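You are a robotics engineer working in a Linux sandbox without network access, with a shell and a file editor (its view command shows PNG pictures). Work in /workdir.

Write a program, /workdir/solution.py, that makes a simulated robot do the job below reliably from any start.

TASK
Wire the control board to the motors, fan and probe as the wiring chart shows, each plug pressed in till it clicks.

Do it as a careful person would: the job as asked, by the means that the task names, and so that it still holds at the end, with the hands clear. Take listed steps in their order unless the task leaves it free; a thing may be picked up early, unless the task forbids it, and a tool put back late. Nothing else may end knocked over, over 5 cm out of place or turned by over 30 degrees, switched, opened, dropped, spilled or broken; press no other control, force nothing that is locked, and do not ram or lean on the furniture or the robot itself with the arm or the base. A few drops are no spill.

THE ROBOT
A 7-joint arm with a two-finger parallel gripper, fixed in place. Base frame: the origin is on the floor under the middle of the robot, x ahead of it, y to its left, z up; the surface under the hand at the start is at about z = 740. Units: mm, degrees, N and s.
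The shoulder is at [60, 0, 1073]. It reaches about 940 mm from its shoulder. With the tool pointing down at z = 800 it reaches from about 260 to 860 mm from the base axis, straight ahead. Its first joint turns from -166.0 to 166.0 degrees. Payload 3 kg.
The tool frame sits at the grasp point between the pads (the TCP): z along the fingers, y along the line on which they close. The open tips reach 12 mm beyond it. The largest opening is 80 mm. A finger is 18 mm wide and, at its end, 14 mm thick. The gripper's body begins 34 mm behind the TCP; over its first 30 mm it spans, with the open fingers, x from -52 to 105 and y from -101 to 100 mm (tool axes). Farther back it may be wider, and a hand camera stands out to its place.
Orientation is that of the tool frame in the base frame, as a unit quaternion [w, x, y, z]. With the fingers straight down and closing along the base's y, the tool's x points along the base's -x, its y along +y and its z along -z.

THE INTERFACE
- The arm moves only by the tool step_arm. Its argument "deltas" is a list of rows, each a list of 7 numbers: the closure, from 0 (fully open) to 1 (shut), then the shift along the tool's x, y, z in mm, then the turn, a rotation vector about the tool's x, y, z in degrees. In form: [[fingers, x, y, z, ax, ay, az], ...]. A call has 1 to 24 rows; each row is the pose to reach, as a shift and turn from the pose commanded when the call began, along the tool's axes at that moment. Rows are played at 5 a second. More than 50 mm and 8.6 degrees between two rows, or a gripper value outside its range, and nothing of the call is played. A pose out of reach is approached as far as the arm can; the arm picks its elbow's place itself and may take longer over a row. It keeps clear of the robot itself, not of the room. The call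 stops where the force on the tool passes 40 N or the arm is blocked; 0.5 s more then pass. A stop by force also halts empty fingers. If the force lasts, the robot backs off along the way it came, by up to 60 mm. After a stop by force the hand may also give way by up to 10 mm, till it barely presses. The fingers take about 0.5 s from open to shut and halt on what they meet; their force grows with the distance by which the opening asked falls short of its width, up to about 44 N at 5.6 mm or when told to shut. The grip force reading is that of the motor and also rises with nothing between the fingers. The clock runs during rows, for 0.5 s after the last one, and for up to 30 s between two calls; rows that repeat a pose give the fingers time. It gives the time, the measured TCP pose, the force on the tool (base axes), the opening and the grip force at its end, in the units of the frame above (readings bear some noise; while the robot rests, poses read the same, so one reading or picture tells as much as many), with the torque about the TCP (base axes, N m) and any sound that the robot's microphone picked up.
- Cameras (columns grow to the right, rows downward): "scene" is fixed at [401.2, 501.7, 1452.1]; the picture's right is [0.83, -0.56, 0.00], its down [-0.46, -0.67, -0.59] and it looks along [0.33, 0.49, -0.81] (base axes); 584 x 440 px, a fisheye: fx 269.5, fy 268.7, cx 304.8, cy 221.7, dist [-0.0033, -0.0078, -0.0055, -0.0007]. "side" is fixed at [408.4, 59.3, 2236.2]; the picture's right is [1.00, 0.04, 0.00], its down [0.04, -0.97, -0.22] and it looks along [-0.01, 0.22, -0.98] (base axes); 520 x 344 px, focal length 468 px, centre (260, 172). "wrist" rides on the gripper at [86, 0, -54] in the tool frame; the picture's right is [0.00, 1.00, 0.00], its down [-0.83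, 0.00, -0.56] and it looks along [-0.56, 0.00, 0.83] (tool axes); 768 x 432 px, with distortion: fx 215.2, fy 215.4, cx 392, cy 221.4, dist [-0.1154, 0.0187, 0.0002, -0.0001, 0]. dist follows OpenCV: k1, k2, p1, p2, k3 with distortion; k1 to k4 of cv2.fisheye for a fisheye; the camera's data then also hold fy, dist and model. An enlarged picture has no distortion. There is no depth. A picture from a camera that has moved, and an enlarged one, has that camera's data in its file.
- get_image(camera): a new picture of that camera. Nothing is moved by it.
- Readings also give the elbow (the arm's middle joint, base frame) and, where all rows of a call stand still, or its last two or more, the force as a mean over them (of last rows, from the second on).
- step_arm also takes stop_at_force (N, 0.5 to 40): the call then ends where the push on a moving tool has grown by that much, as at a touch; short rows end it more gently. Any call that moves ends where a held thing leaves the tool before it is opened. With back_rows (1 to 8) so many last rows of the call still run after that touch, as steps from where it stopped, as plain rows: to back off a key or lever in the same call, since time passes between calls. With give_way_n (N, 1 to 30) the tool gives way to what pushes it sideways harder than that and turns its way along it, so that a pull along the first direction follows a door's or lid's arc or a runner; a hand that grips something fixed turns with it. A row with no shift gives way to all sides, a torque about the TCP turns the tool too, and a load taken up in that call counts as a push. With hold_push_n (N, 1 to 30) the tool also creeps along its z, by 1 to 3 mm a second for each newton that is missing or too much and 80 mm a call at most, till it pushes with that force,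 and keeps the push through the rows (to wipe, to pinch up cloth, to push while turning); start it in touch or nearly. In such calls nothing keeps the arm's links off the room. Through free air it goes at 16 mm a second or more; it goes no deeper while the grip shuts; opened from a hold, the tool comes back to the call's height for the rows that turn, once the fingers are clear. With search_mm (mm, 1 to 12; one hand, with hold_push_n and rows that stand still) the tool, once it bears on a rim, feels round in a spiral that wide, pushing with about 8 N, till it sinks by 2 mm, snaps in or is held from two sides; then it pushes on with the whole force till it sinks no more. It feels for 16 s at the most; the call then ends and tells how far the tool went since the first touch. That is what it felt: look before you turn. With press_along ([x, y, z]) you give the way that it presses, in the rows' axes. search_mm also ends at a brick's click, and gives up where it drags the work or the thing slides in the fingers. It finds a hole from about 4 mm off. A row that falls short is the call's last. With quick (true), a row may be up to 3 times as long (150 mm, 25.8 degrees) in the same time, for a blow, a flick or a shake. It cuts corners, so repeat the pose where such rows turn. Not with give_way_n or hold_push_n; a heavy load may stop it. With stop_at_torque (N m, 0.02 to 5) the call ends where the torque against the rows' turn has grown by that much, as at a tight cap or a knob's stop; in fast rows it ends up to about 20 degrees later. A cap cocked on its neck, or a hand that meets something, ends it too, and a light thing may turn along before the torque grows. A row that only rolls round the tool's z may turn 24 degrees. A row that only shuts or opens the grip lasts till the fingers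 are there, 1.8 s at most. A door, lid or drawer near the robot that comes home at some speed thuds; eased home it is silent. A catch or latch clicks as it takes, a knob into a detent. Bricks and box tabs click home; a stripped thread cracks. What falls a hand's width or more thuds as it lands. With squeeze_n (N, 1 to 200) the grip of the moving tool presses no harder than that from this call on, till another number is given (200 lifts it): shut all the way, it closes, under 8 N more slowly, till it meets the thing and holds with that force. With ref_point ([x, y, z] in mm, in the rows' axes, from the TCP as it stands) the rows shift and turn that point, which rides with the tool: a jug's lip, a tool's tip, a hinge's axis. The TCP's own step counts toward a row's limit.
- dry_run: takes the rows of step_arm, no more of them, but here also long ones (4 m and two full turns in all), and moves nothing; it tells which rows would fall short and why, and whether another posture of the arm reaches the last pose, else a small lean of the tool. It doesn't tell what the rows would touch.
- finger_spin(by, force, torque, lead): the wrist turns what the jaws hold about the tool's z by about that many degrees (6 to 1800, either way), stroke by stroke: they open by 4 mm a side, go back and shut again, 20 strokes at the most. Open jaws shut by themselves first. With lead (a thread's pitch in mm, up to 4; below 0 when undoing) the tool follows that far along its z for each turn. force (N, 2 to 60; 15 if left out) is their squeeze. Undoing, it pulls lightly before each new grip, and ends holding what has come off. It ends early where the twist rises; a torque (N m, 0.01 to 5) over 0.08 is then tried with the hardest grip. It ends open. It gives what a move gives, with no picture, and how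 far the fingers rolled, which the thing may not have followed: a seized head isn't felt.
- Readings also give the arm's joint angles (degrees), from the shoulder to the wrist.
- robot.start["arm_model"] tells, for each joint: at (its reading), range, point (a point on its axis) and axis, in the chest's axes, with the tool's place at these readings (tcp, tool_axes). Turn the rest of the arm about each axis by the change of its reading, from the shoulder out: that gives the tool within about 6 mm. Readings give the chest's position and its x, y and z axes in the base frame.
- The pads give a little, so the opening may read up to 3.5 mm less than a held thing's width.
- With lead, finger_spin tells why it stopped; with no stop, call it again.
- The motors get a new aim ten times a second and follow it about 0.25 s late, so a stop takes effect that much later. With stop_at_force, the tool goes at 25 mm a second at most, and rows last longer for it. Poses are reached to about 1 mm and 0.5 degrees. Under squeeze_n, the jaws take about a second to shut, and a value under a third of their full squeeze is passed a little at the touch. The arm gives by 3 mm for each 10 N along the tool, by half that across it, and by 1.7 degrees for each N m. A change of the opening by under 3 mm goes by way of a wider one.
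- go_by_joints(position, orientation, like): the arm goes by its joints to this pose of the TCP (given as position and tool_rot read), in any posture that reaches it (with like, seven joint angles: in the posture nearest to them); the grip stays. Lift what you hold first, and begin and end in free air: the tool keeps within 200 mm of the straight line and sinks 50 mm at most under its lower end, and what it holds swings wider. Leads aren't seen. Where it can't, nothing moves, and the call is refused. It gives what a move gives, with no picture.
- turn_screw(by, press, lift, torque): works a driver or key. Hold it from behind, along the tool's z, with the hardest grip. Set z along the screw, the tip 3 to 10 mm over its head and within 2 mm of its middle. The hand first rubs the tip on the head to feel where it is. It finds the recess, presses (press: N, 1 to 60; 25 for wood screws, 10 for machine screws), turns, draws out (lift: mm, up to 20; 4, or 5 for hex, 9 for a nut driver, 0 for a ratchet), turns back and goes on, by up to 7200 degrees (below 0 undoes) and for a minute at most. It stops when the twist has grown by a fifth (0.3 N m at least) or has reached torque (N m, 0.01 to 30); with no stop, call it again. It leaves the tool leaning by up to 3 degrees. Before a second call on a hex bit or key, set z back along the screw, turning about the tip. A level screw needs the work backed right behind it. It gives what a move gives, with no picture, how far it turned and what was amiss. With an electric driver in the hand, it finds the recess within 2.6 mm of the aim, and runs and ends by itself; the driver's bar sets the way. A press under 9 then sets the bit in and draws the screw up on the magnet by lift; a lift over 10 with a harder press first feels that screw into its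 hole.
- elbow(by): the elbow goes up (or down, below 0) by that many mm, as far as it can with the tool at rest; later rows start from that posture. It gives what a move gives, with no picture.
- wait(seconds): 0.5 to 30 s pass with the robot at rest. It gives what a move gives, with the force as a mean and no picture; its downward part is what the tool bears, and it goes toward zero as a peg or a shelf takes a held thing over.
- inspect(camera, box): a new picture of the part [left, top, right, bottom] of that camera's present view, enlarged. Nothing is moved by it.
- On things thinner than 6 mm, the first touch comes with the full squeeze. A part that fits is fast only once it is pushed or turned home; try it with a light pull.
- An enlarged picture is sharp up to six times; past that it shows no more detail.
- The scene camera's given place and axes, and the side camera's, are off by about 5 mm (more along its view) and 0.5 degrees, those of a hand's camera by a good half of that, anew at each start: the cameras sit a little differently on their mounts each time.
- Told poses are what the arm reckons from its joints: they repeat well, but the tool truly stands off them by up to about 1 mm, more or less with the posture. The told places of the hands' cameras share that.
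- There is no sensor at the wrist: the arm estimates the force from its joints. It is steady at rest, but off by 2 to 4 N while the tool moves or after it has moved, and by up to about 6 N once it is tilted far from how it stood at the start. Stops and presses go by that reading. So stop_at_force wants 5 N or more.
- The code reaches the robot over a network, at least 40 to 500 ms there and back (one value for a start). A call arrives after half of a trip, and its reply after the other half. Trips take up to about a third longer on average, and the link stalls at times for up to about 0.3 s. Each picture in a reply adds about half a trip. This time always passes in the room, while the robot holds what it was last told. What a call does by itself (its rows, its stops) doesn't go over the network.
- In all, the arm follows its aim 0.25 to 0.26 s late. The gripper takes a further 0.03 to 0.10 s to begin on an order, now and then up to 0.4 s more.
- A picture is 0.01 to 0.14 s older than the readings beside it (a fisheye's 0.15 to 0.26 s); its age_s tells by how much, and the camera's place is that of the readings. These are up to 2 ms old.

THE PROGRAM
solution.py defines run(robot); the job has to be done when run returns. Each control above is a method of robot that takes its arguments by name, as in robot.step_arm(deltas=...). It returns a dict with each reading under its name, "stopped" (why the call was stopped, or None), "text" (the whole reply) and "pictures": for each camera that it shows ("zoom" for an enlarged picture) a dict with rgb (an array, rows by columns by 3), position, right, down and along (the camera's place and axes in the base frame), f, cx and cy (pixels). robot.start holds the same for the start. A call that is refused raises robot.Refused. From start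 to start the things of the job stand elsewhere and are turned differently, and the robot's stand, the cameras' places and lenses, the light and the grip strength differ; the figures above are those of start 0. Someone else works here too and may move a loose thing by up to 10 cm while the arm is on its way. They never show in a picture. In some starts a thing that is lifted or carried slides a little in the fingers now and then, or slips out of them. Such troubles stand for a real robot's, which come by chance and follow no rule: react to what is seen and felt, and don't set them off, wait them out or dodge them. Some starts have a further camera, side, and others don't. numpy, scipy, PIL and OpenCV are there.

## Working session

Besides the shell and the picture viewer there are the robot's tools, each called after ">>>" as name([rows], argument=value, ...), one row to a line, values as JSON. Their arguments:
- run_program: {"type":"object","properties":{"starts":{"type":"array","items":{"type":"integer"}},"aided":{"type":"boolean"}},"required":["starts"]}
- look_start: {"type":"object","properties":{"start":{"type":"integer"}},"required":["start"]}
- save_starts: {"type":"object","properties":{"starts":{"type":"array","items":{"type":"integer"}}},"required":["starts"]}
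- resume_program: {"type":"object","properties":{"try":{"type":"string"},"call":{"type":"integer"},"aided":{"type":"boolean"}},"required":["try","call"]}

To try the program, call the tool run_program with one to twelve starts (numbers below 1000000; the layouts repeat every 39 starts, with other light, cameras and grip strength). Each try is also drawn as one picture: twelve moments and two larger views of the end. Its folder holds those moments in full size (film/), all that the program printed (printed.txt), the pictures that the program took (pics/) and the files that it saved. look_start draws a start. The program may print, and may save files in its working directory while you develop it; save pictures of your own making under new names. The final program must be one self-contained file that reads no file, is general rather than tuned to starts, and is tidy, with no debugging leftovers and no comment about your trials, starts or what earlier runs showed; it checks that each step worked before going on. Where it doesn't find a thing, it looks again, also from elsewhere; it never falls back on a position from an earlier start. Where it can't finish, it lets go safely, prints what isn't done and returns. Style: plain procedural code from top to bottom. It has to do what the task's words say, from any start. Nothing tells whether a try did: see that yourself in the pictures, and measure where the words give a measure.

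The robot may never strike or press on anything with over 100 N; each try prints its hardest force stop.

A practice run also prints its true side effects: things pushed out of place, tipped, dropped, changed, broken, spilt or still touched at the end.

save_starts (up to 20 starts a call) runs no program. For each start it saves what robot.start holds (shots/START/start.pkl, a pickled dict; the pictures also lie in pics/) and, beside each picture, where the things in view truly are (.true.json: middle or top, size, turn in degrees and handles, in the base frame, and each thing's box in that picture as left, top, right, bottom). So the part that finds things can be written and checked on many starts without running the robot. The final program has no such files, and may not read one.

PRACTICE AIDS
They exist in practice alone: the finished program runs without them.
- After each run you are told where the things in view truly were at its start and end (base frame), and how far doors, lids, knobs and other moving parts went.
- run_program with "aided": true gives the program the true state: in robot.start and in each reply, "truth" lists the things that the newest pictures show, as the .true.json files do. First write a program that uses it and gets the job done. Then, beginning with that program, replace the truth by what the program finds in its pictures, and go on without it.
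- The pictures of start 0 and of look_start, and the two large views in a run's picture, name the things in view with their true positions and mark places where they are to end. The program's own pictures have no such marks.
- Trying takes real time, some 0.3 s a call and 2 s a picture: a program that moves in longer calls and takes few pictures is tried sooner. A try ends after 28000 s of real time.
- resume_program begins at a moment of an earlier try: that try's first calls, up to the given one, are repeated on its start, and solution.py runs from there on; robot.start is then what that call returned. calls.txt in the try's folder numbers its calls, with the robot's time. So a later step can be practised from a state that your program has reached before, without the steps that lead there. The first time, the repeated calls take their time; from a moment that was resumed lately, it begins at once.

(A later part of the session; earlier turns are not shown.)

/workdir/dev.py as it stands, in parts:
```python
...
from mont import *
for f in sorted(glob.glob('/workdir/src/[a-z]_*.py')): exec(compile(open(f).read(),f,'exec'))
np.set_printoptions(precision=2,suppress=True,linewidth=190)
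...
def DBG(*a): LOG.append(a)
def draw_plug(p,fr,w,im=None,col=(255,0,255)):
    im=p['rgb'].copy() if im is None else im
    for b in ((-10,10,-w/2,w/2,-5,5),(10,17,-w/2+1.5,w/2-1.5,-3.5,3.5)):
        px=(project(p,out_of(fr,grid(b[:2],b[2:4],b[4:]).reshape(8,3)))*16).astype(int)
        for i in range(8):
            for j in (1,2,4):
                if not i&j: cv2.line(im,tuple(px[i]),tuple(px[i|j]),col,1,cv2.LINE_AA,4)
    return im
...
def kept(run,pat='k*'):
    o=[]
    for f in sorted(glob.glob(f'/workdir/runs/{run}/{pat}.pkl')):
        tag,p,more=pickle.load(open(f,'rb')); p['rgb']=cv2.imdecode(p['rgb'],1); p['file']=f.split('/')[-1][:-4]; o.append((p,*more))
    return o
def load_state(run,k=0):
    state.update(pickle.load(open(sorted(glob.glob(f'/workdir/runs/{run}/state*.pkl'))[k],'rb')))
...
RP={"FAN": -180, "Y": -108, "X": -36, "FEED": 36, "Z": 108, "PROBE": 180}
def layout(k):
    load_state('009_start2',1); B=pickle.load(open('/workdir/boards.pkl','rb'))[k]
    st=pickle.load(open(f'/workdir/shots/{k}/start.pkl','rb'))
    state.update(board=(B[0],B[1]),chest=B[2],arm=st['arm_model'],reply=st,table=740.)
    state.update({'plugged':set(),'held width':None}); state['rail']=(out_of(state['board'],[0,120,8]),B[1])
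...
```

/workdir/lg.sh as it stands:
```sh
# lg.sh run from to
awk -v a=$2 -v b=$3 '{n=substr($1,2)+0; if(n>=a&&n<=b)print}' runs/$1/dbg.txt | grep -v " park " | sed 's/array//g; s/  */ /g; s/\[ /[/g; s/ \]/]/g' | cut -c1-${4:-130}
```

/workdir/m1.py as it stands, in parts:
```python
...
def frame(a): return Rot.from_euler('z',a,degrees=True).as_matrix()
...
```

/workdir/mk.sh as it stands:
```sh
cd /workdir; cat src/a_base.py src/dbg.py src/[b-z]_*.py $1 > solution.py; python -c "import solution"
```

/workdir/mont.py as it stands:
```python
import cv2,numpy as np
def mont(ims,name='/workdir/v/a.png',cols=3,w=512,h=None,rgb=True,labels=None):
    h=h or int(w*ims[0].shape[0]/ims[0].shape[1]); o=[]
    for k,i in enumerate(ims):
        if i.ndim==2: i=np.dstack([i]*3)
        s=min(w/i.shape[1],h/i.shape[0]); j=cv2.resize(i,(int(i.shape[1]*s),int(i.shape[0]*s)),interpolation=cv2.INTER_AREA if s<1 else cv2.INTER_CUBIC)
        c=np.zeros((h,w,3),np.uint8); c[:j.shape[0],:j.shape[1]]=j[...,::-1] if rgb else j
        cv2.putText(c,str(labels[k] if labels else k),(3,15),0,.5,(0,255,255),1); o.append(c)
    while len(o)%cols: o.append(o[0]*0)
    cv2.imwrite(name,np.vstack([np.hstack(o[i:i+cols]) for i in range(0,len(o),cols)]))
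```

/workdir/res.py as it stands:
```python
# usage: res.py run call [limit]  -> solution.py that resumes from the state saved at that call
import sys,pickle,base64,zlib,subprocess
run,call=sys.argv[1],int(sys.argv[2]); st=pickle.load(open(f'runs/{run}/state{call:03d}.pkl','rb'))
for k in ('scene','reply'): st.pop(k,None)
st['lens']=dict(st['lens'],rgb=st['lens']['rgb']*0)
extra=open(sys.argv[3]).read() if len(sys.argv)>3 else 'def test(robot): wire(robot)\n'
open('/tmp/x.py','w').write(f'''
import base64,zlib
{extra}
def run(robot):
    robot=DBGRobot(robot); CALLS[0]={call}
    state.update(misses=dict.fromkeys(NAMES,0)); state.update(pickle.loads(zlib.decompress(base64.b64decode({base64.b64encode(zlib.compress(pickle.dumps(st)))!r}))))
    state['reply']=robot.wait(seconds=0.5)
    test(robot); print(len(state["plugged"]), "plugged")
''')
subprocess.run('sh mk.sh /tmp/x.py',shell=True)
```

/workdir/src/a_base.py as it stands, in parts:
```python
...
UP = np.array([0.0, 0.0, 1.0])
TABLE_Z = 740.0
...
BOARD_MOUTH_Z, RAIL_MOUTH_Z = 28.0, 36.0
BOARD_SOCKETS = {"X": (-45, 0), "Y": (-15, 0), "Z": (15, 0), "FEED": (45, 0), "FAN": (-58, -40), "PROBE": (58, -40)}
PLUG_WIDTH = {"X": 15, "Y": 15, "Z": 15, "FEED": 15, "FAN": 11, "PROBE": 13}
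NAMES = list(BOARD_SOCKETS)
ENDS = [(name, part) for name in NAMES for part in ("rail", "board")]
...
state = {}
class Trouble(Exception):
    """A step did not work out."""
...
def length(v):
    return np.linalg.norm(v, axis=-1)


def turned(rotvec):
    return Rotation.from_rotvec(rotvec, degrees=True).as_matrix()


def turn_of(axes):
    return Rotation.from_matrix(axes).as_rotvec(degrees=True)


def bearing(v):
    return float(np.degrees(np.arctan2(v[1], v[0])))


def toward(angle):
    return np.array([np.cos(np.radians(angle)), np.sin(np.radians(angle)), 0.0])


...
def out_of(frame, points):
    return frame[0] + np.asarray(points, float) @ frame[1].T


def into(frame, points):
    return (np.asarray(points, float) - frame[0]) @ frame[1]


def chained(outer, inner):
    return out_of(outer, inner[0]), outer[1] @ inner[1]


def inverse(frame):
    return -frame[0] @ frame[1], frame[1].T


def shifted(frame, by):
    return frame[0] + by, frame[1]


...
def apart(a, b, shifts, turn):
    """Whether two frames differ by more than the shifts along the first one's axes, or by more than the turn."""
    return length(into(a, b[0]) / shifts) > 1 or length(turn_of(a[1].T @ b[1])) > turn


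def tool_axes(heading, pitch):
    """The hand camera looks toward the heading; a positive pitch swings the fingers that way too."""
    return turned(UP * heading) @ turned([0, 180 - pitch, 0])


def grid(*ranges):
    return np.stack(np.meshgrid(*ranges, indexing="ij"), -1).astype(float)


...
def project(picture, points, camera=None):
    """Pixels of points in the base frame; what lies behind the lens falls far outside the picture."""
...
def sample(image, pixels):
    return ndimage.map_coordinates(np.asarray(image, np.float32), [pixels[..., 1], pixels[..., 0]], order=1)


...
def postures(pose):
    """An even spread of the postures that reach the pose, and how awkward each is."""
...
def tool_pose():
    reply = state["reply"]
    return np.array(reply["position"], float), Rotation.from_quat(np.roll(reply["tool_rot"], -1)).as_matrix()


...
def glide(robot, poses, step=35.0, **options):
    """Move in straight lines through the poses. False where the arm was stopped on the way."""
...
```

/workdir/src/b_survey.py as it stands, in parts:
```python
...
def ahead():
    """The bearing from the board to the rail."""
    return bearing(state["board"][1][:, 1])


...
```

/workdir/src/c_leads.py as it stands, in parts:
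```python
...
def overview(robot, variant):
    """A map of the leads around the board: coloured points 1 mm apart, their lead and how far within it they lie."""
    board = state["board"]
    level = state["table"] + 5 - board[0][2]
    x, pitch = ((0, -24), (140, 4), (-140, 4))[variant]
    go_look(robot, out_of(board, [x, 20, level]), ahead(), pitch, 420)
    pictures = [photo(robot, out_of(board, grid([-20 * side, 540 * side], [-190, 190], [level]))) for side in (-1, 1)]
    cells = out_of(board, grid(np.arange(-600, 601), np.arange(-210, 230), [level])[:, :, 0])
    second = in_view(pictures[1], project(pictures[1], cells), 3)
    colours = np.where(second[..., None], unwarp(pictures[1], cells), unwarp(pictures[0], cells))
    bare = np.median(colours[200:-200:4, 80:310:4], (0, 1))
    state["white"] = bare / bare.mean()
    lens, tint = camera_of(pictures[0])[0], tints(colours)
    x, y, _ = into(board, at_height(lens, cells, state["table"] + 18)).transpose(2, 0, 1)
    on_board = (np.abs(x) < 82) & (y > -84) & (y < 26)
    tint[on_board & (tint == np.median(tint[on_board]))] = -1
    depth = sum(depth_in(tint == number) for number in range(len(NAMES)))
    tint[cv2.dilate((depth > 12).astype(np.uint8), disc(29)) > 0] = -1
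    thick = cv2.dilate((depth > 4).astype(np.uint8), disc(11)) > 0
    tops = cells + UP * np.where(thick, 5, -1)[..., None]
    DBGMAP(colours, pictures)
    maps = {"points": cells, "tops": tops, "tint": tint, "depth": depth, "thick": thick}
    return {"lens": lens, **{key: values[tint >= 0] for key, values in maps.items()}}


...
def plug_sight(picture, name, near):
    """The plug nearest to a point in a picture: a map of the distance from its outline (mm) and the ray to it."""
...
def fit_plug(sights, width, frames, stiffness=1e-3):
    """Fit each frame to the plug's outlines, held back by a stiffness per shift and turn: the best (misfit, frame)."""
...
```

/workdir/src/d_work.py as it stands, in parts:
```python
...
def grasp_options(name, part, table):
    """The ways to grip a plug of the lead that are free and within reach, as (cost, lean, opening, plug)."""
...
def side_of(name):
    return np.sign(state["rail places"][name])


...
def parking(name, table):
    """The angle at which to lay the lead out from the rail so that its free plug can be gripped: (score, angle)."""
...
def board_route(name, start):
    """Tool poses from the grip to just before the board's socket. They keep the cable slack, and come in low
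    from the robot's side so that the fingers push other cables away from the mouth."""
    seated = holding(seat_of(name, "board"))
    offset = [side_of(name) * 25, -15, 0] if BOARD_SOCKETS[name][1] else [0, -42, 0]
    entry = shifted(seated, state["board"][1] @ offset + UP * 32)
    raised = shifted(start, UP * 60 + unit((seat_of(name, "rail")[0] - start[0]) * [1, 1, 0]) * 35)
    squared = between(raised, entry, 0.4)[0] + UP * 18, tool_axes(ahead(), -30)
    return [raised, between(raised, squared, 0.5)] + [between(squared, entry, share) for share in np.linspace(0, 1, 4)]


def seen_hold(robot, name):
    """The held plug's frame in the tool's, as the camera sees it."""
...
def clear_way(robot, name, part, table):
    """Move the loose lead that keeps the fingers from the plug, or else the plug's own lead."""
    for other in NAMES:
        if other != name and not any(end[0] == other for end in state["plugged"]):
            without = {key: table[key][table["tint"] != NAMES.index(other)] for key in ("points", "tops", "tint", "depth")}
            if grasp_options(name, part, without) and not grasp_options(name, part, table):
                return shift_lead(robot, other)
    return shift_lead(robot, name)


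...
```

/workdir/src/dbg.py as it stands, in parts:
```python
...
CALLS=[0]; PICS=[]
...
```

View /workdir/v/a.png

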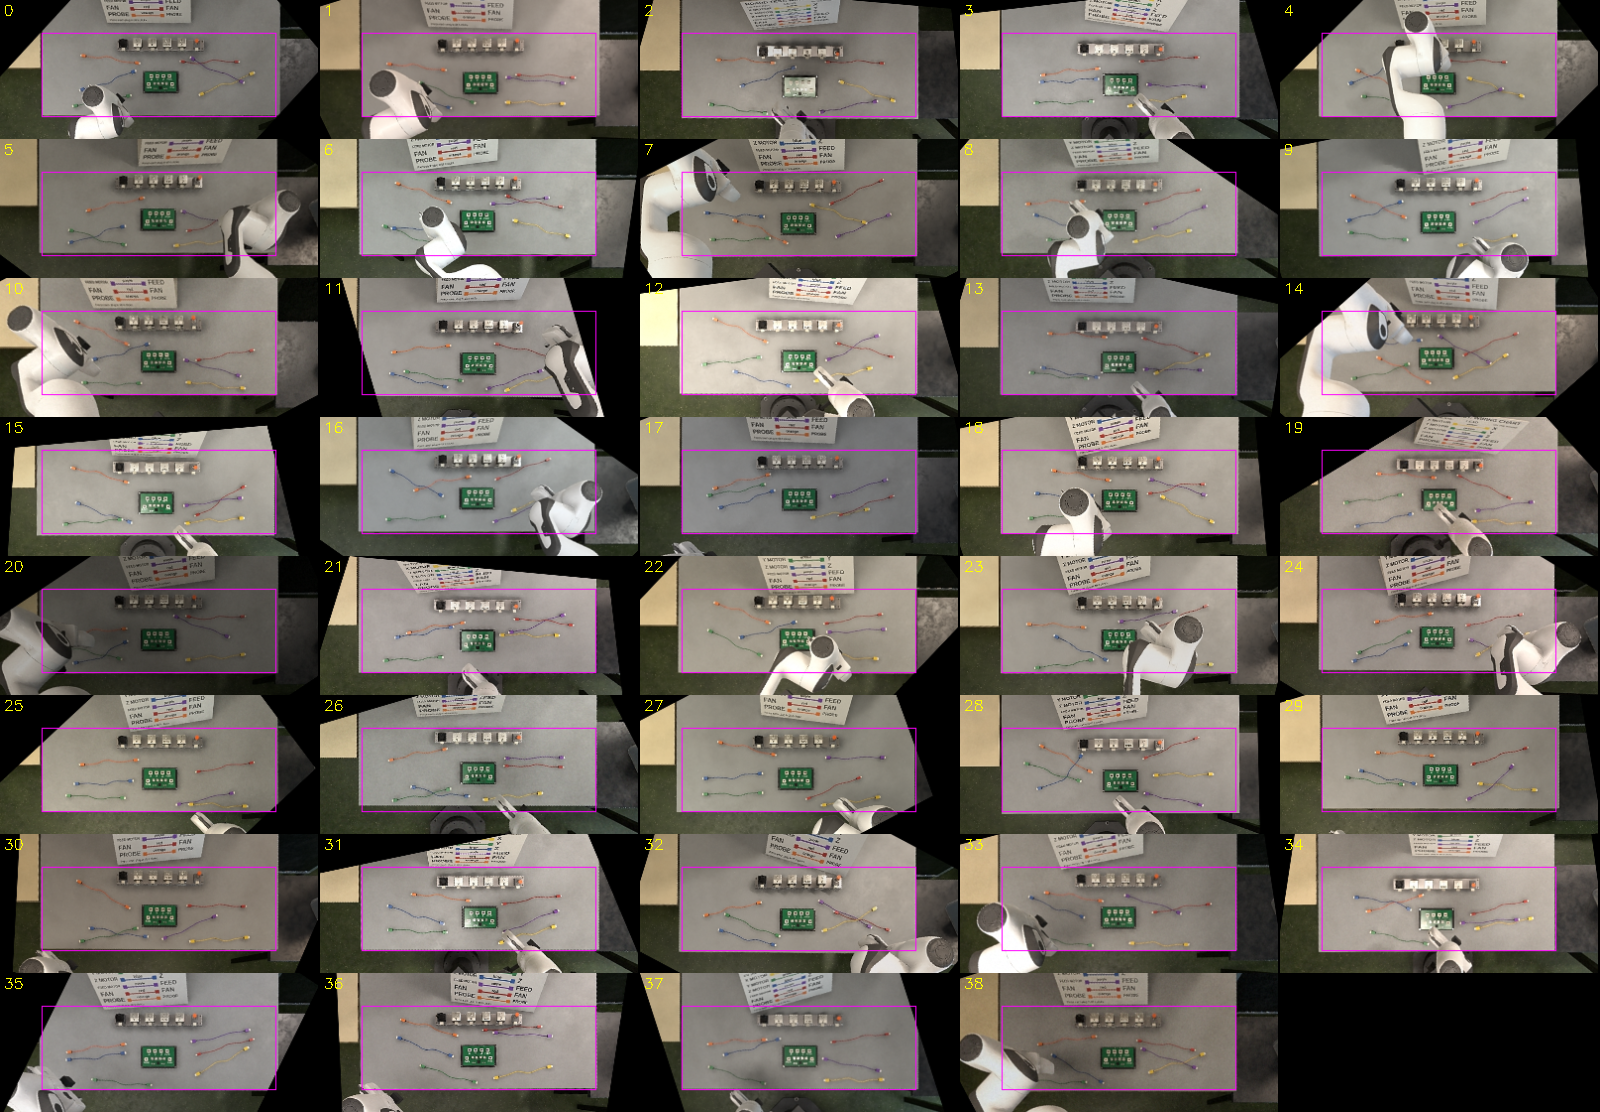

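```bash
cd /workdir && python - <<'E'
import re
def sub(f,a,b):
    s=open(f).read(); assert s.count(a)==1,(a,s.count(a)); open(f,'w').write(s.replace(a,b))
sub('src/c_leads.py','grid(np.arange(-600, 601), np.arange(-210, 230), [level])','grid(np.arange(-575, 576), np.arange(-186, 230), [level])')
sub('src/c_leads.py','colours[200:-200:4, 80:310:4]','colours[200:-200:4, 50:280:4]')
sub('src/d_work.py','''    offset = [side_of(name) * 25, -15, 0] if BOARD_SOCKETS[name][1] else [0, -42, 0]
''','''    front_row = any(part == "board" and BOARD_SOCKETS[other][1] for other, part in state["plugged"])
    offset = [side_of(name) * 25, -15, 0] if BOARD_SOCKETS[name][1] else [0, -12 if front_row else -42, 0]
''')
sub('src/d_work.py','''        if other != name and not any(end[0] == other for end in state["plugged"]):
''','''        if other != name and not {(other, "rail"), (other, "board")} <= state["plugged"]:
''')
E
cat > ed.py <<'E'
def sub(f,a,b):
    f='/workdir/src/'+{'a':'a_base','b':'b_survey','c':'c_leads','d':'d_work'}.get(f,f)+'.py'
    s=open(f).read(); assert s.count(a)==1,(a,s.count(a)); open(f,'w').write(s.replace(a,b))
E
ls runs/012_start68 | grep state; grep -c REFUSED runs/012_start68/dbg.txt; tail -1 runs/012_start68/calls.txt; tail -3 runs/012_start68/dbg.txt | cut -c1-150; grep -E "PICK|REFUSED" runs/012_start68/dbg.txt | sed 's/array//g; s/  */ /g' | cut -c1-150
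```

```text
state017.pkl
state046.pkl
state052.pkl
state057.pkl
state062.pkl
state089.pkl
state095.pkl
state100.pkl
state105.pkl
state133.pkl
state162.pkl
state189.pkl
state218.pkl
state247.pkl
state277.pkl
state306.pkl
state335.pkl
0
338 474.7 s inspect
[335 472.2]    . [ 57.6 -81.  240.1] F [-1.4 -1.2 -1.7] w 79.9 [ -1  32  56 101 -23  82  19]
[335 472.2] STATE
[336 474.4]    . [ -1.    7.5 319.5] F [-2.1 -0.2 -0.8] w 79.9 [ 39  43  21  56  -9 106  12]
[21 28.7] PICK X rail [(([205.5, -69.3]), 86), (([ 477.7, -100.1]), -95)] [([ 0.7, 25. , 25. ]), ([ 1.6, 15. , 25. ]), ([ 3., 35., 25.]), ([ 5., 45., 
[50 78.0] PICK X board [(([-231.8, 24.1]), 86)] []
[55 80.7] PICK X board [(([-231.6, 24.4]), 86)] []
[60 83.5] PICK X board [(([-231.6, 24.2]), 85)] []
[65 86.3] PICK FEED rail [(([365. , 5.8]), -36), (([ 155.1, -145.8]), 105)] [([ 0.8, 25. , 25. ]), ([ 1.7, 15. , 25. ]), ([ 3.3, 35. , 25. ]), ([ 5.3,
[93 130.5] PICK FEED board [(([161.1, -89.2]), -109)] []
[98 133.0] PICK FEED board [(([159.2, -88.7]), -109)] []
[103 135.5] PICK FEED board [(([163.2, -90.1]), -111)] []
[108 138.1] PICK Z rail [(([-397.6, -3.3]), 78), (([-136.2, -67.2]), -106)] [([ 1.3, 25. , 25. ]), ([ 4.1, 15. , 25. ]), ([ 3.2, 35. , 25. ]), ([ 5.2,
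[137 181.0] PICK Z board [(([ 254.4, -103.8]), -127)] [([ 4.2, 45. , 25. ]), ([ 5.3, 48. , 25. ])]
[165 220.8] PICK Y rail [(([-468.4, -37.3]), 85), (([-201.1, -71.4]), -99)] [([ 1.7, 25. , 25. ]), ([ 5.4, 15. , 25. ]), ([ 3.2, 35. , 25. ]), ([ 5.1,
[193 260.5] PICK Y board [(([-236.4, -105.9]), 125)] [([ 4.3, 45. , 25. ]), ([ 5.4, 48. , 25. ])]
[221 302.5] PICK FAN rail [(([432.9, 111. ]), -72), (([170.7, 32.1]), 105)] [([ 1.3, 25. , 21. ]), ([ 3.3, 35. , 21. ]), ([ 5.2, 45. , 21. ])]
[251 347.3] PICK FAN board [(([-330.5, -92.7]), 116)] [([ 4.4, 45. , 21. ]), ([ 5.6, 48. , 21. ])]
[280 387.1] PICK PROBE rail [(([-314.6, 88. ]), 84), (([-47.3, 73.9]), -87)] [([ 1.9, 25. , 23. ]), ([ 3.9, 35. , 23. ])]
[310 435.3] PICK PROBE board [(([336.9, -92.5]), -121)] [([ 4.4, 45. , 23. ]), ([ 5.5, 48. , 23. ])]
```

```bash
cd /workdir && python - <<'E'
from ed import sub
sub('d','''    name = max({side_of(name): name for name in names}.values(), key=lambda name: parking(name, table)[0])
    return name, "rail" if (name, "rail") in ends else "board"
''','''    choices = [(name, "rail" if (name, "rail") in ends else "board") for name in {side_of(n): n for n in names}.values()]
    return max(choices, key=lambda end: (bool(grasp_options(*end, table)), parking(end[0], table)[0]))
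''')
E
python res.py 012_start68 335
```

```text
(no output)
```

>>> resume_program(try="012_start68", call=335)

```text
start 68: the program ran to its end; ended at 2308 s after 1309 calls; force stops 1, the hardest at 40 N; side effects: none; picture: runs/014_start68/film.png
truly, at the start (base frame, mm): yellow lead middle [645.0, 212.0, 742.0]; yellow plug middle [559.0, 321.0, 745.0], turned 40.0 degrees; yellow plug middle [731.0, 104.0, 745.0], turned -141.0 degrees; green lead middle [192.0, 707.0, 742.0]; green plug middle [109.0, 818.0, 745.0], turned 38.0 degrees; green plug middle [278.0, 599.0, 745.0], turned -142.0 degrees; blue lead middle [252.0, 673.0, 742.0]; blue plug middle [182.0, 793.0, 745.0], turned 31.0 degrees; blue plug middle [326.0, 556.0, 745.0], turned -149.0 degrees; purple lead middle [597.0, 275.0, 743.0]; purple plug middle [464.0, 308.0, 745.0], turned 72.0 degrees; purple plug middle [734.0, 270.0, 745.0], turned -84.0 degrees; red lead middle [728.0, 351.0, 742.0]; red plug middle [605.0, 415.0, 745.0], turned 62.0 degrees; red plug middle [849.0, 284.0, 745.0], turned -118.0 degrees; orange lead middle [399.0, 696.0, 742.0]
truly, at the end (base frame, mm): yellow lead middle [411.0, 598.0, 762.0]; yellow plug middle [523.0, 616.0, 776.0], turned -45.0 degrees; yellow plug middle [288.0, 618.0, 749.0], turned 21.0 degrees; green lead middle [473.0, 573.0, 791.0]; green plug middle [457.0, 520.0, 775.0], turned 135.0 degrees; green plug middle [472.0, 667.0, 776.0], turned -45.0 degrees; blue lead middle [535.0, 478.0, 775.0]; blue plug middle [478.0, 499.0, 775.0], turned 134.0 degrees; blue plug middle [625.0, 514.0, 776.0], turned -45.0 degrees; purple lead middle [539.0, 447.0, 752.0]; purple plug middle [554.0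, 553.0, 748.0], turned 30.0 degrees; purple plug middle [494.0, 347.0, 749.0], turned 124.0 degrees; red lead middle [197.0, 673.0, 749.0]; red plug middle [252.0, 592.0, 749.0], turned -151.0 degrees; red plug middle [82.0, 738.0, 749.0], turned 33.0 degrees; orange lead middle [611.0, 355.0, 755.0]
Trying again: the plug did not click
Trying again: the plug did not click
Trying again: the plug did not click
Trying again: no plug shows where it was expected
Trying again: something is in the fingers' way
Trying again: the plug does not lie as the map showed
Trying again: a place is out of reach
Trying again: something is in the fingers' way
Trying again: a place is out of reach
Trying again: no plug shows where it was expected
Trying again: a place is out of reach
Trying again: the cable cannot be reached
Trying again: a place is out of reach
Trying again: the cable was missed
Trying again: a place is out of reach
Trying again: the cable was missed
Trying again: a place is out of reach
Trying again: a place is out of reach
Trying again: the cable was missed
Trying again: a place is out of reach
Trying again: something is in the fingers' way
Trying again: a place is out of reach
Trying again: a place is out of reach
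Trying again: the plug is not squarely between the fingers
Trying again: the plug is not squarely between the fingers
Trying again: a place is out of reach
Trying again: the plug is not squarely between the fingers
Trying again: the plug is not squarely between the fingers
Trying again: the cable was missed
Trying again: the arm was stopped on its way
Trying again: the plug is not squarely between the fingers
Trying again: the plug is not squarely between the fingers
Trying again: a place is out of reach
Trying again: the plug does not lie as the map showed
Trying again: the plug does not lie as the map showed
Trying again: a place is out of reach
Trying again: the plug does not lie as the map showed
Trying again: the plug does not lie as the map showed
Trying again: the plug does not lie as the map showed
Trying again: the plug does not lie as the map showed
6 plugged
```

```bash
cd /workdir; grep -E "PICK|PRESS|TROUBLE|REFUSED|SLID|SHIFT|CHECK|pop|thud" runs/014_start68/dbg.txt | grep -v "loose set() standing set()" | sed 's/array//g; s/  */ /g; s/\[ /[/g; s/ \]/]/g' | cut -c1-140 | head -70; ls runs/014_start68/m*.jpg | wc -l
```

```text
[339 475.4] PICK X board [(([-231.6, 24.1]), 85)] []
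[348 485.0] SHIFT X [-184.3 22.5 11.7] 136.72 31.0
[364 510.5] PICK X board [(([-219.9, -39.6]), 120)] [([5.1, 45. , 25.]), ([6.1, 48. , 25.])]
[380 533.8] SLID
[381 535.5] . [-45.3 -43.4 57.9] F [-2.4 2.7 8.8] w 14.0 [-7 62 60 122 -138 42 102] EXTRA {'heard': 'pop'}
[382 541.9] . [-44.3 -35.4 42.5] F [0.5 -1.3 2.7] w 14.0 [-5 64 59 119 -136 43 103] STOP stopped in row 6: it sank and bears again, or is he
[382 541.9] PRESS X board [2.5 1.7 -10.1] poppop
[384 543.3] SLID
[391 557.2] TROUBLE the plug did not click
[405 576.8] CHECK loose {('FAN', 'rail'), ('FAN', 'board')} standing set()
[408 579.6] PICK X board [(([-213.6, -35.8]), 130)] [([5.1, 45. , 25.]), ([6.2, 48. , 25.])]
[425 604.1] SLID
[432 617.7] TROUBLE the plug did not click
[449 638.8] PICK X board [(([-209., -32.]), 133)] [([5.1, 45. , 25.]), ([6.2, 48. , 25.])]
[466 663.8] SLID
[473 677.8] TROUBLE the plug did not click
[490 699.6] PICK X board [(([-211. , -31.1]), 134)] [([5.1, 45. , 25.]), ([6.2, 48. , 25.])]
[507 725.2] TROUBLE no plug shows where it was expected
[522 744.6] CHECK loose set() standing {('X', 'board')}
[525 746.8] PICK X board [(([-69.9, -103.]), -102)] []
[531 758.9] TROUBLE something is in the fingers' way
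[546 778.5] CHECK loose set() standing {('X', 'board')}
[549 780.6] PICK X board [(([-70.2, -103.2]), -102)] []
[558 790.1] SHIFT X [-100.4 -84.4 38.8] -170.06 13.0
[574 816.5] PICK X board [(([-185.1, -66.4]), -173)] []
[583 826.3] SHIFT X [-181.6 -40.1 24.1] 169.79 13.0
[599 852.7] PICK X board [(([-202.6, -51.9]), 154)] [([5.7, 45. , 25.]), ([6.9, 48. , 25.]), ([10.5, 51. , 25.])]
[603 857.9] TROUBLE the plug does not lie as the map showed
[614 872.7] CHECK loose set() standing {('X', 'board')}
[617 875.5] PICK X board [(([-202.7, -51.9]), 155)] [([5.6, 45. , 25.]), ([6.3, 48. , 25.]), ([9.6, 51. , 25.])]
[617 875.5] TROUBLE a place is out of reach
[627 889.0] CHECK loose set() standing {('X', 'board')}
[630 890.9] PICK X board [(([-202.8, -52.9]), 155)] [([5.7, 45. , 25.]), ([6.9, 48. , 25.]), ([10.5, 51. , 25.])]
[636 902.9] TROUBLE something is in the fingers' way
[651 921.4] CHECK loose set() standing {('X', 'board')}
[654 923.4] PICK X board [(([-202.8, -53.]), 155)] [([5.7, 45. , 25.]), ([7., 48., 25.]), ([11.1, 51. , 25.])]
[656 926.5] TROUBLE a place is out of reach
[667 940.1] CHECK loose set() standing {('X', 'board')}
[670 942.8] PICK FEED board [(([164.6, -94.4]), -113)] []
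[679 951.1] SHIFT FEED [132.4 -81. 16.1] -118.04 13.0
[695 977.6] PICK FEED board [(([205.1, -54.6]), -104)] [([4.9, 45. , 25.]), ([5.7, 48. , 25.])]
[711 1000.4] TROUBLE no plug shows where it was expected
[714 1002.2] . [43.6 -11.2 57.3] F [0.2 -2.1 4.6] w 19.8 [-13 63 57 116 -140 32 96] EXTRA {'heard': 'pop'}
[726 1020.5] CHECK loose {('PROBE', 'board')} standing {('X', 'board')}
[729 1022.5] PICK FEED board [] []
[738 1031.7] SHIFT FEED [37.7 53.5 33.] -177.19 13.0
[744 1042.6] . [38. 53.8 83.6] F [0.6 -0.8 -2.6] w 1.4 [46 45 2 89 -2 46 1] EXTRA {'heard': 'pop'}
[759 1066.6] CHECK loose {('FEED', 'rail')} standing {('X', 'board')}
[762 1068.7] PICK PROBE board [] []
[771 1077.9] SHIFT PROBE [43.2 -26.9 68.7] 131.5 13.0
[787 1106.1] PICK PROBE board [(([294.8, -76.1]), -78)] []
[796 1115.4] SHIFT FAN [-3.7 -37.2 49.7] -37.63 13.0
[802 1129.2] TROUBLE a place is out of reach
[816 1147.4] CHECK loose set() standing {('X', 'board')}
[819 1149.4] PICK PROBE board [(([294., -77.]), -78)] []
[828 1158.8] TROUBLE the cable cannot be reached
[838 1171.8] CHECK loose set() standing {('X', 'board')}
[841 1173.8] PICK PROBE board [(([294. , -76.1]), -77)] []
[850 1181.9] SHIFT FAN [-95.2 36.2 29.6] 14.23 23.0
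[856 1196.7] TROUBLE a place is out of reach
[870 1217.1] CHECK loose set() standing {('X', 'board')}
[873 1220.0] PICK PROBE board [(([294.1, -76.9]), -77)] []
[882 1229.5] SHIFT FAN [-111.8 43.9 28.9] 38.54 13.0
[887 1242.3] TROUBLE the cable was missed
[901 1262.3] CHECK loose set() standing {('X', 'board')}
[904 1264.3] PICK PROBE board [(([295.6, -77.3]), -78)] []
[913 1273.7] SHIFT FAN [-111.4 43.7 29.1] 38.87 13.0
[919 1287.7] TROUBLE a place is out of reach
[933 1308.0] CHECK loose set() standing {('X', 'board')}
[936 1310.0] PICK PROBE board [(([294.9, -76.8]), -78)] []
123
```

```bash
cd /workdir && cat > mv.py <<'E'
# mv.py run cols halfwidth calls...  -> crops of maps
import sys,glob
from mont import *
run,cols,h=sys.argv[1],int(sys.argv[2]),int(sys.argv[3])
fs=[f for c in sys.argv[4:] for f in sorted(glob.glob(f'runs/{run}/m{c}.jpg'))]
ims=[cv2.imread(f) for f in fs]; ims=[im[:,im.shape[1]//2-h:im.shape[1]//2+h] for im in ims]
mont(ims,cols=cols,w=min(2*h,1500//cols),rgb=False,labels=[f.split('/')[-1][:-4] for f in fs])
E
python mv.py 014_start68 3 330 339 364 408 449 525 574 670 695 729 762 787 819; sh lg.sh 014_start68 364 392
```

```text
[364 510.5] PICK X board [(([-219.9, -39.6]), 120)] [([5.1, 45. , 25.]), ([6.1, 48. , 25.])]
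[364 510.5] plan 13.15 1 1
[365 514.4] . [-146.3 -95. 126.1] F [-1.4 -0.9 -2.2] w 79.9 [56 34 0 105 46 68 42]
[366 514.4] plug 0.1 [-220.4 -39.9 -23.3] 121.17
[366 514.4] plan 12.92 1 1
[367 516.6] . [-214.7 -36.6 70.9] F [-2.1 -1.5 -0.4] w 79.9 [53 52 10 83 39 66 51]
[368 516.6] fit 0.21 0.19 [283.3 636.7 746.5] [-1.5 62.5]
[368 516.6] plug 0.21 [-219.8 -40.1 -23.3] 120.54
[369 518.7] . [-215. -36.6 31.4] F [-2.4 0. -0.9] w 24.5 [53 56 10 81 40 64 49]
[370 520.1] . [-213.8 -36.8 15.6] F [-2.9 -2. -1.5] w 24.5 [53 58 10 80 39 63 49]
[371 521.4] . [-213.8 -36.8 15.7] F [-2.4 -1.9 -1.2] w 14.0 [53 58 10 80 39 63 49]
[372 521.4] hold 0.08 [-0. -0.5 1.] [-0. 1.5 -0.1]
[373 523.3] . [-187. -14.7 75.1] F [-2.2 -3.5 -2.9] w 14.0 [51 54 9 79 37 70 52]
[373 523.3] plan 11.02 5 5
[374 525.3] . [-159.3 -15.8 85.5] F [-3.2 0.8 -0.6] w 14.0 [42 61 26 65 4 83 44]
[375 526.9] . [-129.9 -18.3 93.5] F [-1.8 -0.7 -0.2] w 14.0 [35 67 46 61 -29 94 30]
[376 528.7] . [-101.8 -19.2 88.7] F [-1.4 -1.7 0.1] w 14.0 [17 55 53 96 -47 60 42]
[377 530.3] . [-73.6 -21.5 82.2] F [0.3 0.5 -0.5] w 14.0 [5 54 56 112 -85 39 67]
[378 532.3] . [-49.2 -22.7 75.9] F [-3.1 8. -2.5] w 14.0 [-6 62 61 119 -136 42 100]
[379 533.8] . [-43.7 -12.6 58.5] F [-5. 1.7 0.9] w 14.0 [-4 64 59 116 -137 41 99]
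[380 533.8] hold 0.28 [-1.9 0.4 -33.6] [-0. 2.9 -0.1]
[380 533.8] SLID
[381 535.5] . [-45.3 -43.4 57.9] F [-2.4 2.7 8.8] w 14.0 [-7 62 60 122 -138 42 102] EXTRA {'heard': 'pop'}
[382 541.9] . [-44.3 -35.4 42.5] F [0.5 -1.3 2.7] w 14.0 [-5 64 59 119 -136 43 103] STOP stopped in row 6: it sank and bears again
[382 541.9] PRESS X board [2.5 1.7 -10.1] poppop
[383 543.3] . [-44.1 -35.3 56.3] F [-1.2 0.5 0.5] w 14.0 [-6 63 60 120 -135 43 102]
[384 543.3] hold 0.9 [-0.9 0.4 -23.1] [-0.9 -15.5 -0.4]
[384 543.3] SLID
[385 545.0] . [-44.8 -22.7 77.1] F [-0.6 1. -0.3] w 14.0 [-6 61 61 119 -136 41 100]
[385 545.0] plan 8.7 5 5
[386 547.3] . [-74.1 -20.9 83.2] F [-0.5 -0.9 -0.5] w 14.0 [5 54 56 112 -85 39 67]
[387 549.0] . [-101.8 -19.7 88.2] F [-2.1 -0.1 0.5] w 14.0 [16 57 55 96 -50 61 43]
[388 550.9] . [-130.5 -18. 94.1] F [-2.6 -0.3 0.2] w 14.0 [35 67 46 62 -30 93 31]
[389 552.5] . [-159.3 -16.1 85.3] F [-2. 0.7 0.2] w 14.0 [42 61 26 65 4 83 43]
[390 553.9] . [-187.5 -14.3 76.] F [0.8 -1.1 2.1] w 14.0 [38 56 26 80 23 65 58]
[391 557.2] . [-214.1 -37.5 19.5] F [-1.5 -2.6 -0.2] w 14.0 [41 60 26 82 24 58 56]
[391 557.2] TROUBLE the plug did not click
```

View /workdir/v/a.png

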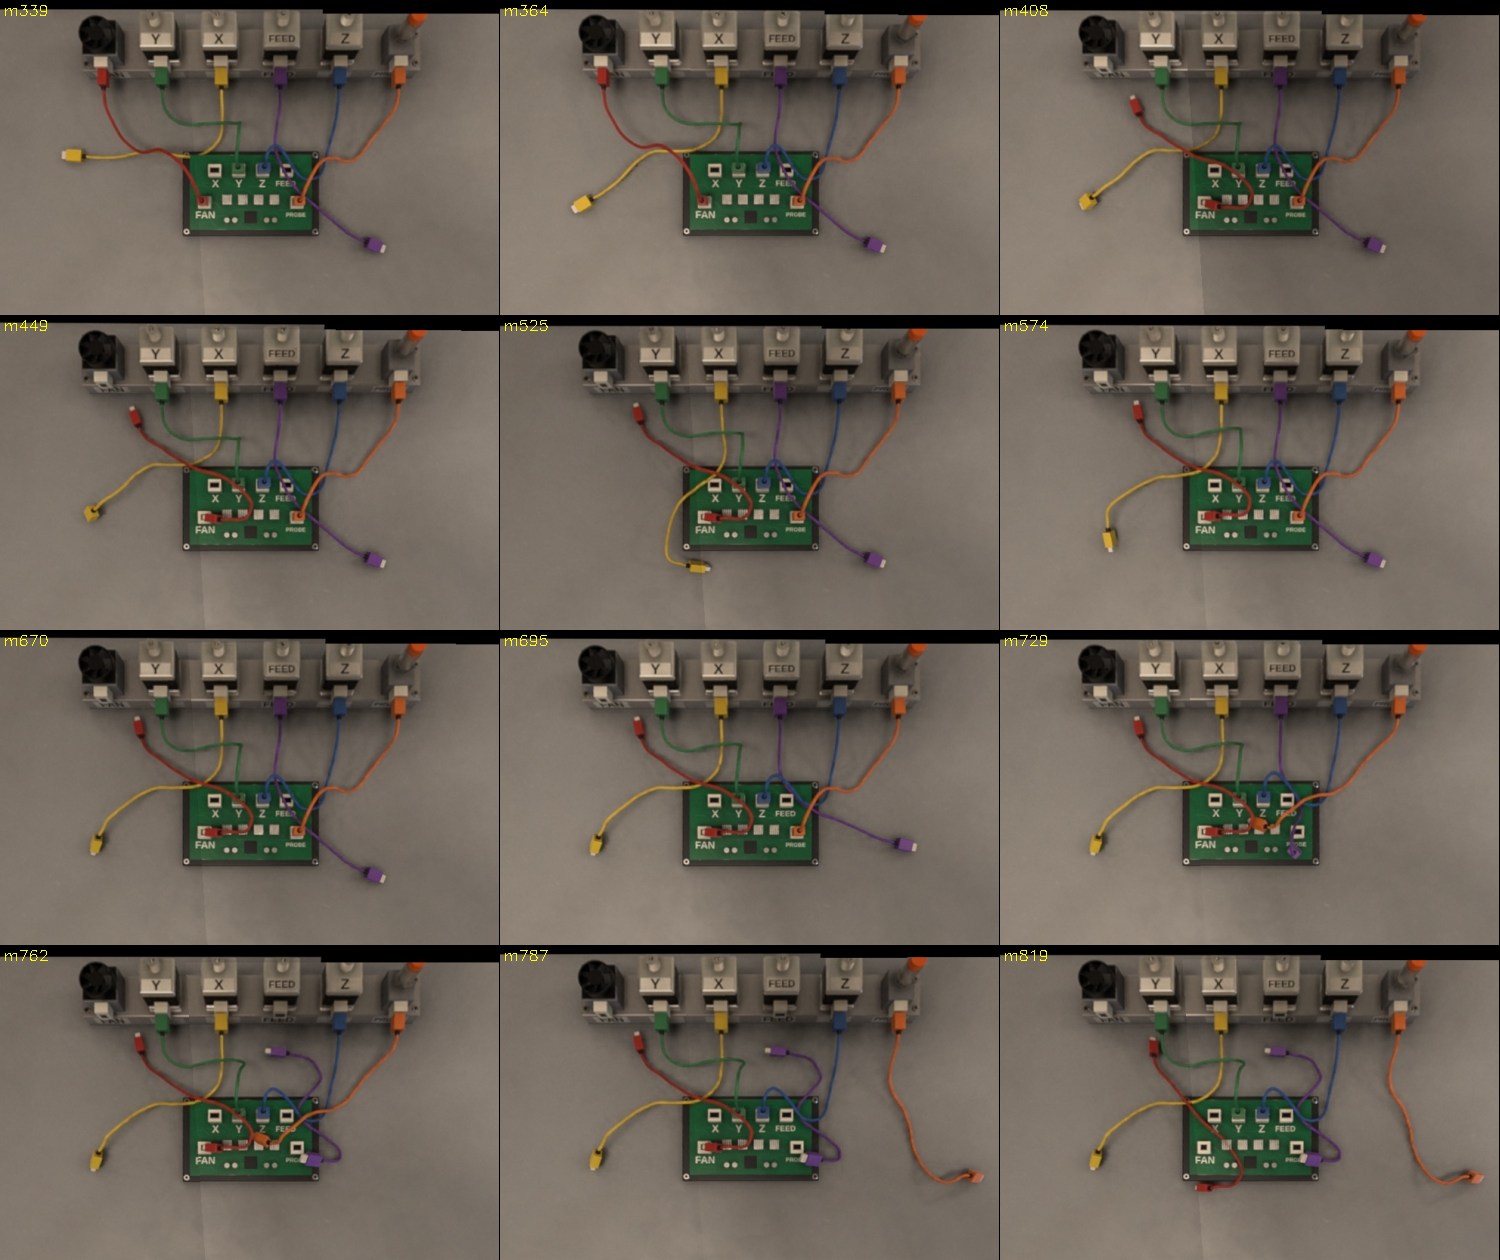

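```bash
cd /workdir && cat > t7.py <<'E'
exec(open('dev.py').read())
run=sys.argv[1]; load_state(run,0)
K=[k for c in sys.argv[2:] for k in kept(run,f'k{c}*')]
ims=[]
for p,*m in K:
    ims.append(draw_plug(p,m[1],PLUG_WIDTH[m[0]]) if len(m)>1 else p['rgb'])
mont(ims,cols=3,w=500,rgb=True,labels=[k[0]['file'] for k in K])
E
python t7.py 014_start68 372 380 425 507 703 711 603 521 516; ls runs/014_start68/k5[0-2]*
```

```text
runs/014_start68/k507_hold.pkl
runs/014_start68/k516_check.pkl
runs/014_start68/k518_check.pkl
runs/014_start68/k520_check.pkl
runs/014_start68/k522_check.pkl
```

View /workdir/v/a.png

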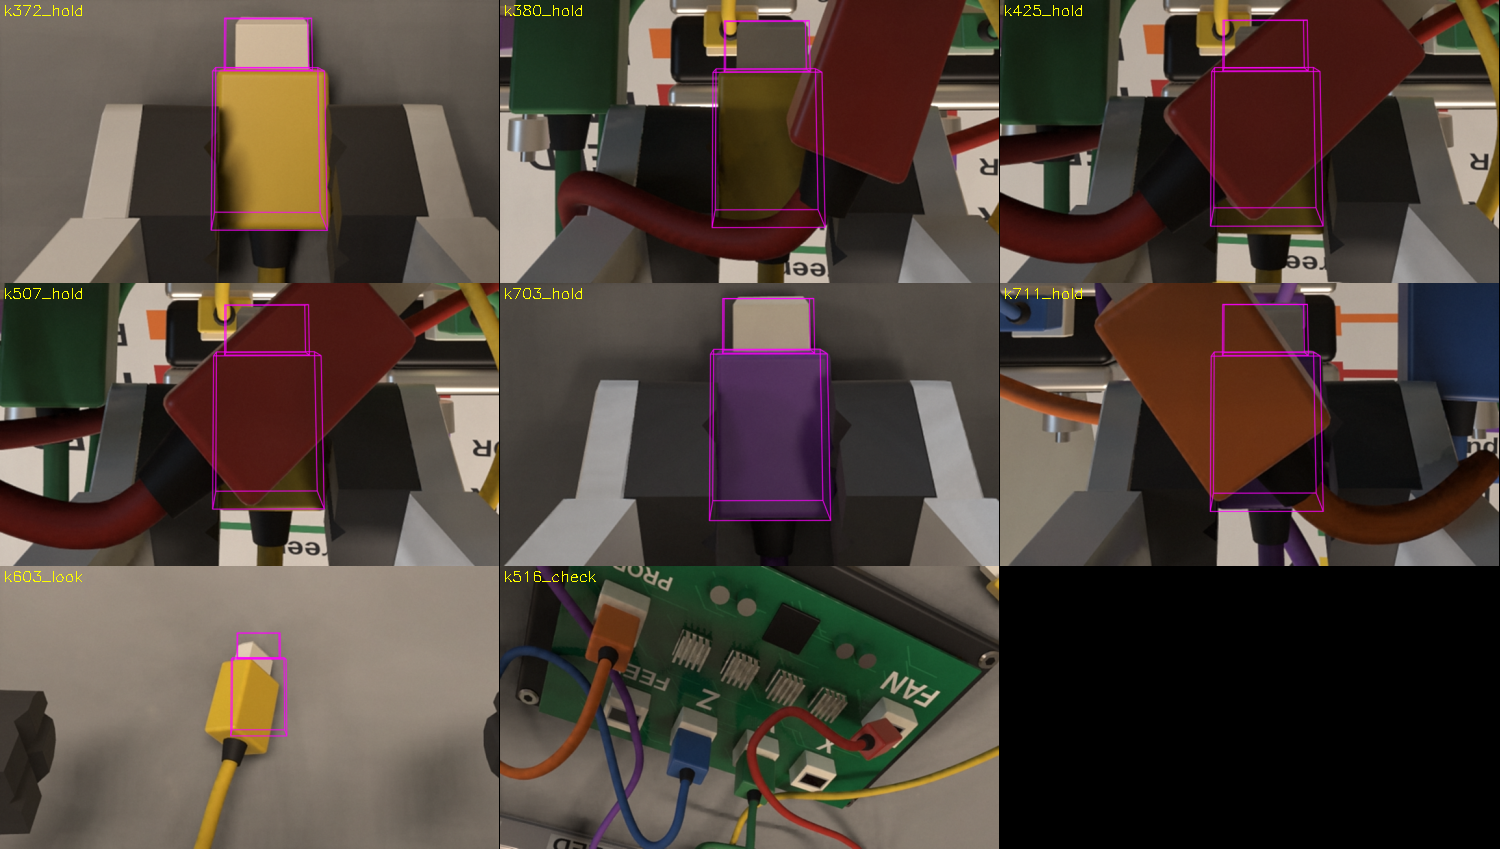

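```bash
cd /workdir && python - <<'E'
from ed import sub
sub('d','''    front_row = any(part == "board" and BOARD_SOCKETS[other][1] for other, part in state["plugged"])
    offset = [side_of(name) * 25, -15, 0] if BOARD_SOCKETS[name][1] else [0, -12 if front_row else -42, 0]
    entry = shifted(seated, state["board"][1] @ offset + UP * 32)
''','''    front_row = any(part == "board" and BOARD_SOCKETS[other][1] for other, part in state["plugged"])
    offset = [side_of(name) * 25, -15, 32] if BOARD_SOCKETS[name][1] else [0, -8, 75] if front_row else [0, -42, 32]
    entry = shifted(seated, state["board"][1] @ offset)
''')
sub('d','''    glide(robot, [shifted(route[-1], -UP * 19), shifted(seated, UP * 12)], 10)
''','''    glide(robot, [at_level(route[-1], seated[0][2] + 13), shifted(seated, UP * 12)], 10)
''')
sub('d','''        glide(robot, [shifted(route[-1], -UP * 19), route[-1]], 10)
''','''        glide(robot, [at_level(route[-1], tool_pose()[0][2]), route[-1]], 10)
''')
sub('a','''def between(a, b, share):''','''def at_level(frame, z):
    return np.r_[frame[0][:2], z], frame[1]


def between(a, b, share):''')
sub('d','''def seen_hold(robot, name):
    """The held plug's frame in the tool's, as the camera sees it."""''','''def seen_hold(robot, name):
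    """The held plug's frame in the tool's, as the camera sees it; None where it is not seen clearly."""''')
sub('d','''    misfit, plug = fit_plug([plug_sight(picture, name, expected[0])], PLUG_WIDTH[name], [expected], stiffness)
    DBG("hold", misfit, into(expected, plug[0]), turn_of(expected[1].T @ plug[1]))
    return chained(inverse(tool_pose()), plug)
''','''    try:
        misfit, plug = fit_plug([plug_sight(picture, name, expected[0])], PLUG_WIDTH[name], [expected], stiffness)
    except Trouble:
        return None
    DBG("hold", misfit, into(expected, plug[0]), turn_of(expected[1].T @ plug[1]))
    return None if misfit > 0.35 or apart(expected, plug, 12, 40) else chained(inverse(tool_pose()), plug)
''')
sub('d','''    state["seen hold"] = seen_hold(robot, name)
''','''    state["seen hold"] = seen_hold(robot, name) or state["hold"]
''')
sub('d','''        if apart(state["seen hold"], seen, np''','''        if seen and apart(state["seen hold"], seen, np''')
sub('d','''    home, standing = set(), set()
''','''    home, standing = set(), set(ENDS)
''')
sub('d','''            front, rear = (sample(tint == NAMES.index(name), project(picture, out_of(seat, grid(strip, range(-3, 4), [face])))).mean()
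                           for strip in ((7.4, 8, 8.6), (-9, -8, -7)))
''','''            front, rear = (sample(tint == NAMES.index(name), project(picture, out_of(seat, grid(strip, range(-4, 5), [face])))).mean()
                           for strip in ((7.4, 8, 8.6), range(-9, 2)))
''')
sub('d','''            if rear > 0.7:
                standing.add((name, part))
''','''            if rear < 0.45:
                standing.discard((name, part))
''')
sub('d','''    axes = tool_axes(ahead() + side * 70, -15)
    return [(out_of(state["board"], [side * x, y, high - BOARD_MOUTH_Z]), axes)
            for x, high in ((230, 400), (230, 260), (290, 190), (360, 120), (400, 30))]
''','''    return [outstretched(out_of(state["board"], [side * x, y, high - BOARD_MOUTH_Z]), ahead() + side * 70, 0)
            for x, high in ((200, 380), (200, 260), (260, 190), (330, 120), (370, 30))]
''')
sub('d','''def hoist(height):
    """The tool pose, above the table's middle, that lets the held lead hang free."""
    x, y, _ = into(state["board"], tool_pose()[0])
    place = out_of(state["board"], [np.clip(x, -270, 270), np.clip(y, -30, 20), height - BOARD_MOUTH_Z])
    return place, turned(toward(bearing(place) - 90) * 20) @ tool_axes(bearing(-tool_pose()[1][:, 0]), -10)
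''','''def outstretched(place, heading, pitch):
    """A tool pose with the fingers swung away from the robot where that helps it reach: far out and high up."""
    swing = np.clip((length(place[:2]) + place[2] - TABLE_Z - 750) / 8, 0, 20)
    return place, turned(toward(bearing(place) - 90) * swing) @ tool_axes(heading, pitch)


def hoist(height):
    """The tool pose, above the table's middle, that lets the held lead hang free."""
    x, y, _ = into(state["board"], tool_pose()[0])
    place = out_of(state["board"], [np.clip(x, -270, 270), np.clip(y, -30, 20), height - BOARD_MOUTH_Z])
    return outstretched(place, bearing(-tool_pose()[1][:, 0]), -10)
''')
sub('d','''        if apart(plug, rough, 14, 50):
            raise Trouble("the plug does not lie as the map showed")
    if misfit > 0.5:
''','''        if len(sights) == 1 and misfit > 0.25:
            plug = plug[0], rough[1]
        if length((plug[0] - rough[0])[:2]) > 14 or plug[1][:, 0] @ rough[1][:, 0] < 0.6:
            raise Trouble("the plug does not lie as the map showed")
    if misfit > 0.5:
''')
sub('dbg','''            CALLS[0]+=1
''','''            CALLS[0]+=1; s.n=s.__dict__.get('n',0)+1
            if s.n>LIMIT[0]: raise RuntimeError('call limit')
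''')
sub('dbg','CALLS=[0];','CALLS=[0]; LIMIT=[620];')
E
cat > t8.py <<'E'
exec(open('dev.py').read())
for k in (0,29,35,5,14):
    layout(k); state['rail places']=RP; o=[]
    for side in (-1,1):
        for y in (-100,-20,60):
            o.append(max(postures(outstretched(out_of(state["board"], [side * x, y, high - BOARD_MOUTH_Z]), ahead() + side * 70, 0))[1].min(initial=99) for x, high in ((200, 380), (200, 260), (260, 190), (330, 120), (370, 30))))
    h=[postures(outstretched(out_of(state['board'],[x,20,372]),ahead()+hd,-10))[1].min(initial=99) for x in(-270,270) for hd in (-90,90)]
    print(k,np.array(o),np.array(h))
E
python t8.py; sh mk.sh
```

```text
0 [0.31 0.23 0.22 0.12 0.09 0.16] [0.37 0.05 0.07 0.05]
29 [0.88 0.5  0.43 0.12 0.09 0.11] [0.68 0.07 0.07 0.05]
35 [0.24 0.19 0.18 0.12 0.09 0.14] [0.31 0.05 0.06 0.05]
5 [1.05 0.43 0.24 0.39 0.17 0.12] [0.36 0.11 0.07 0.1 ]
14 [1.41 0.74 0.4  0.46 0.19 0.13] [0.45 0.09 0.08 0.11]
```

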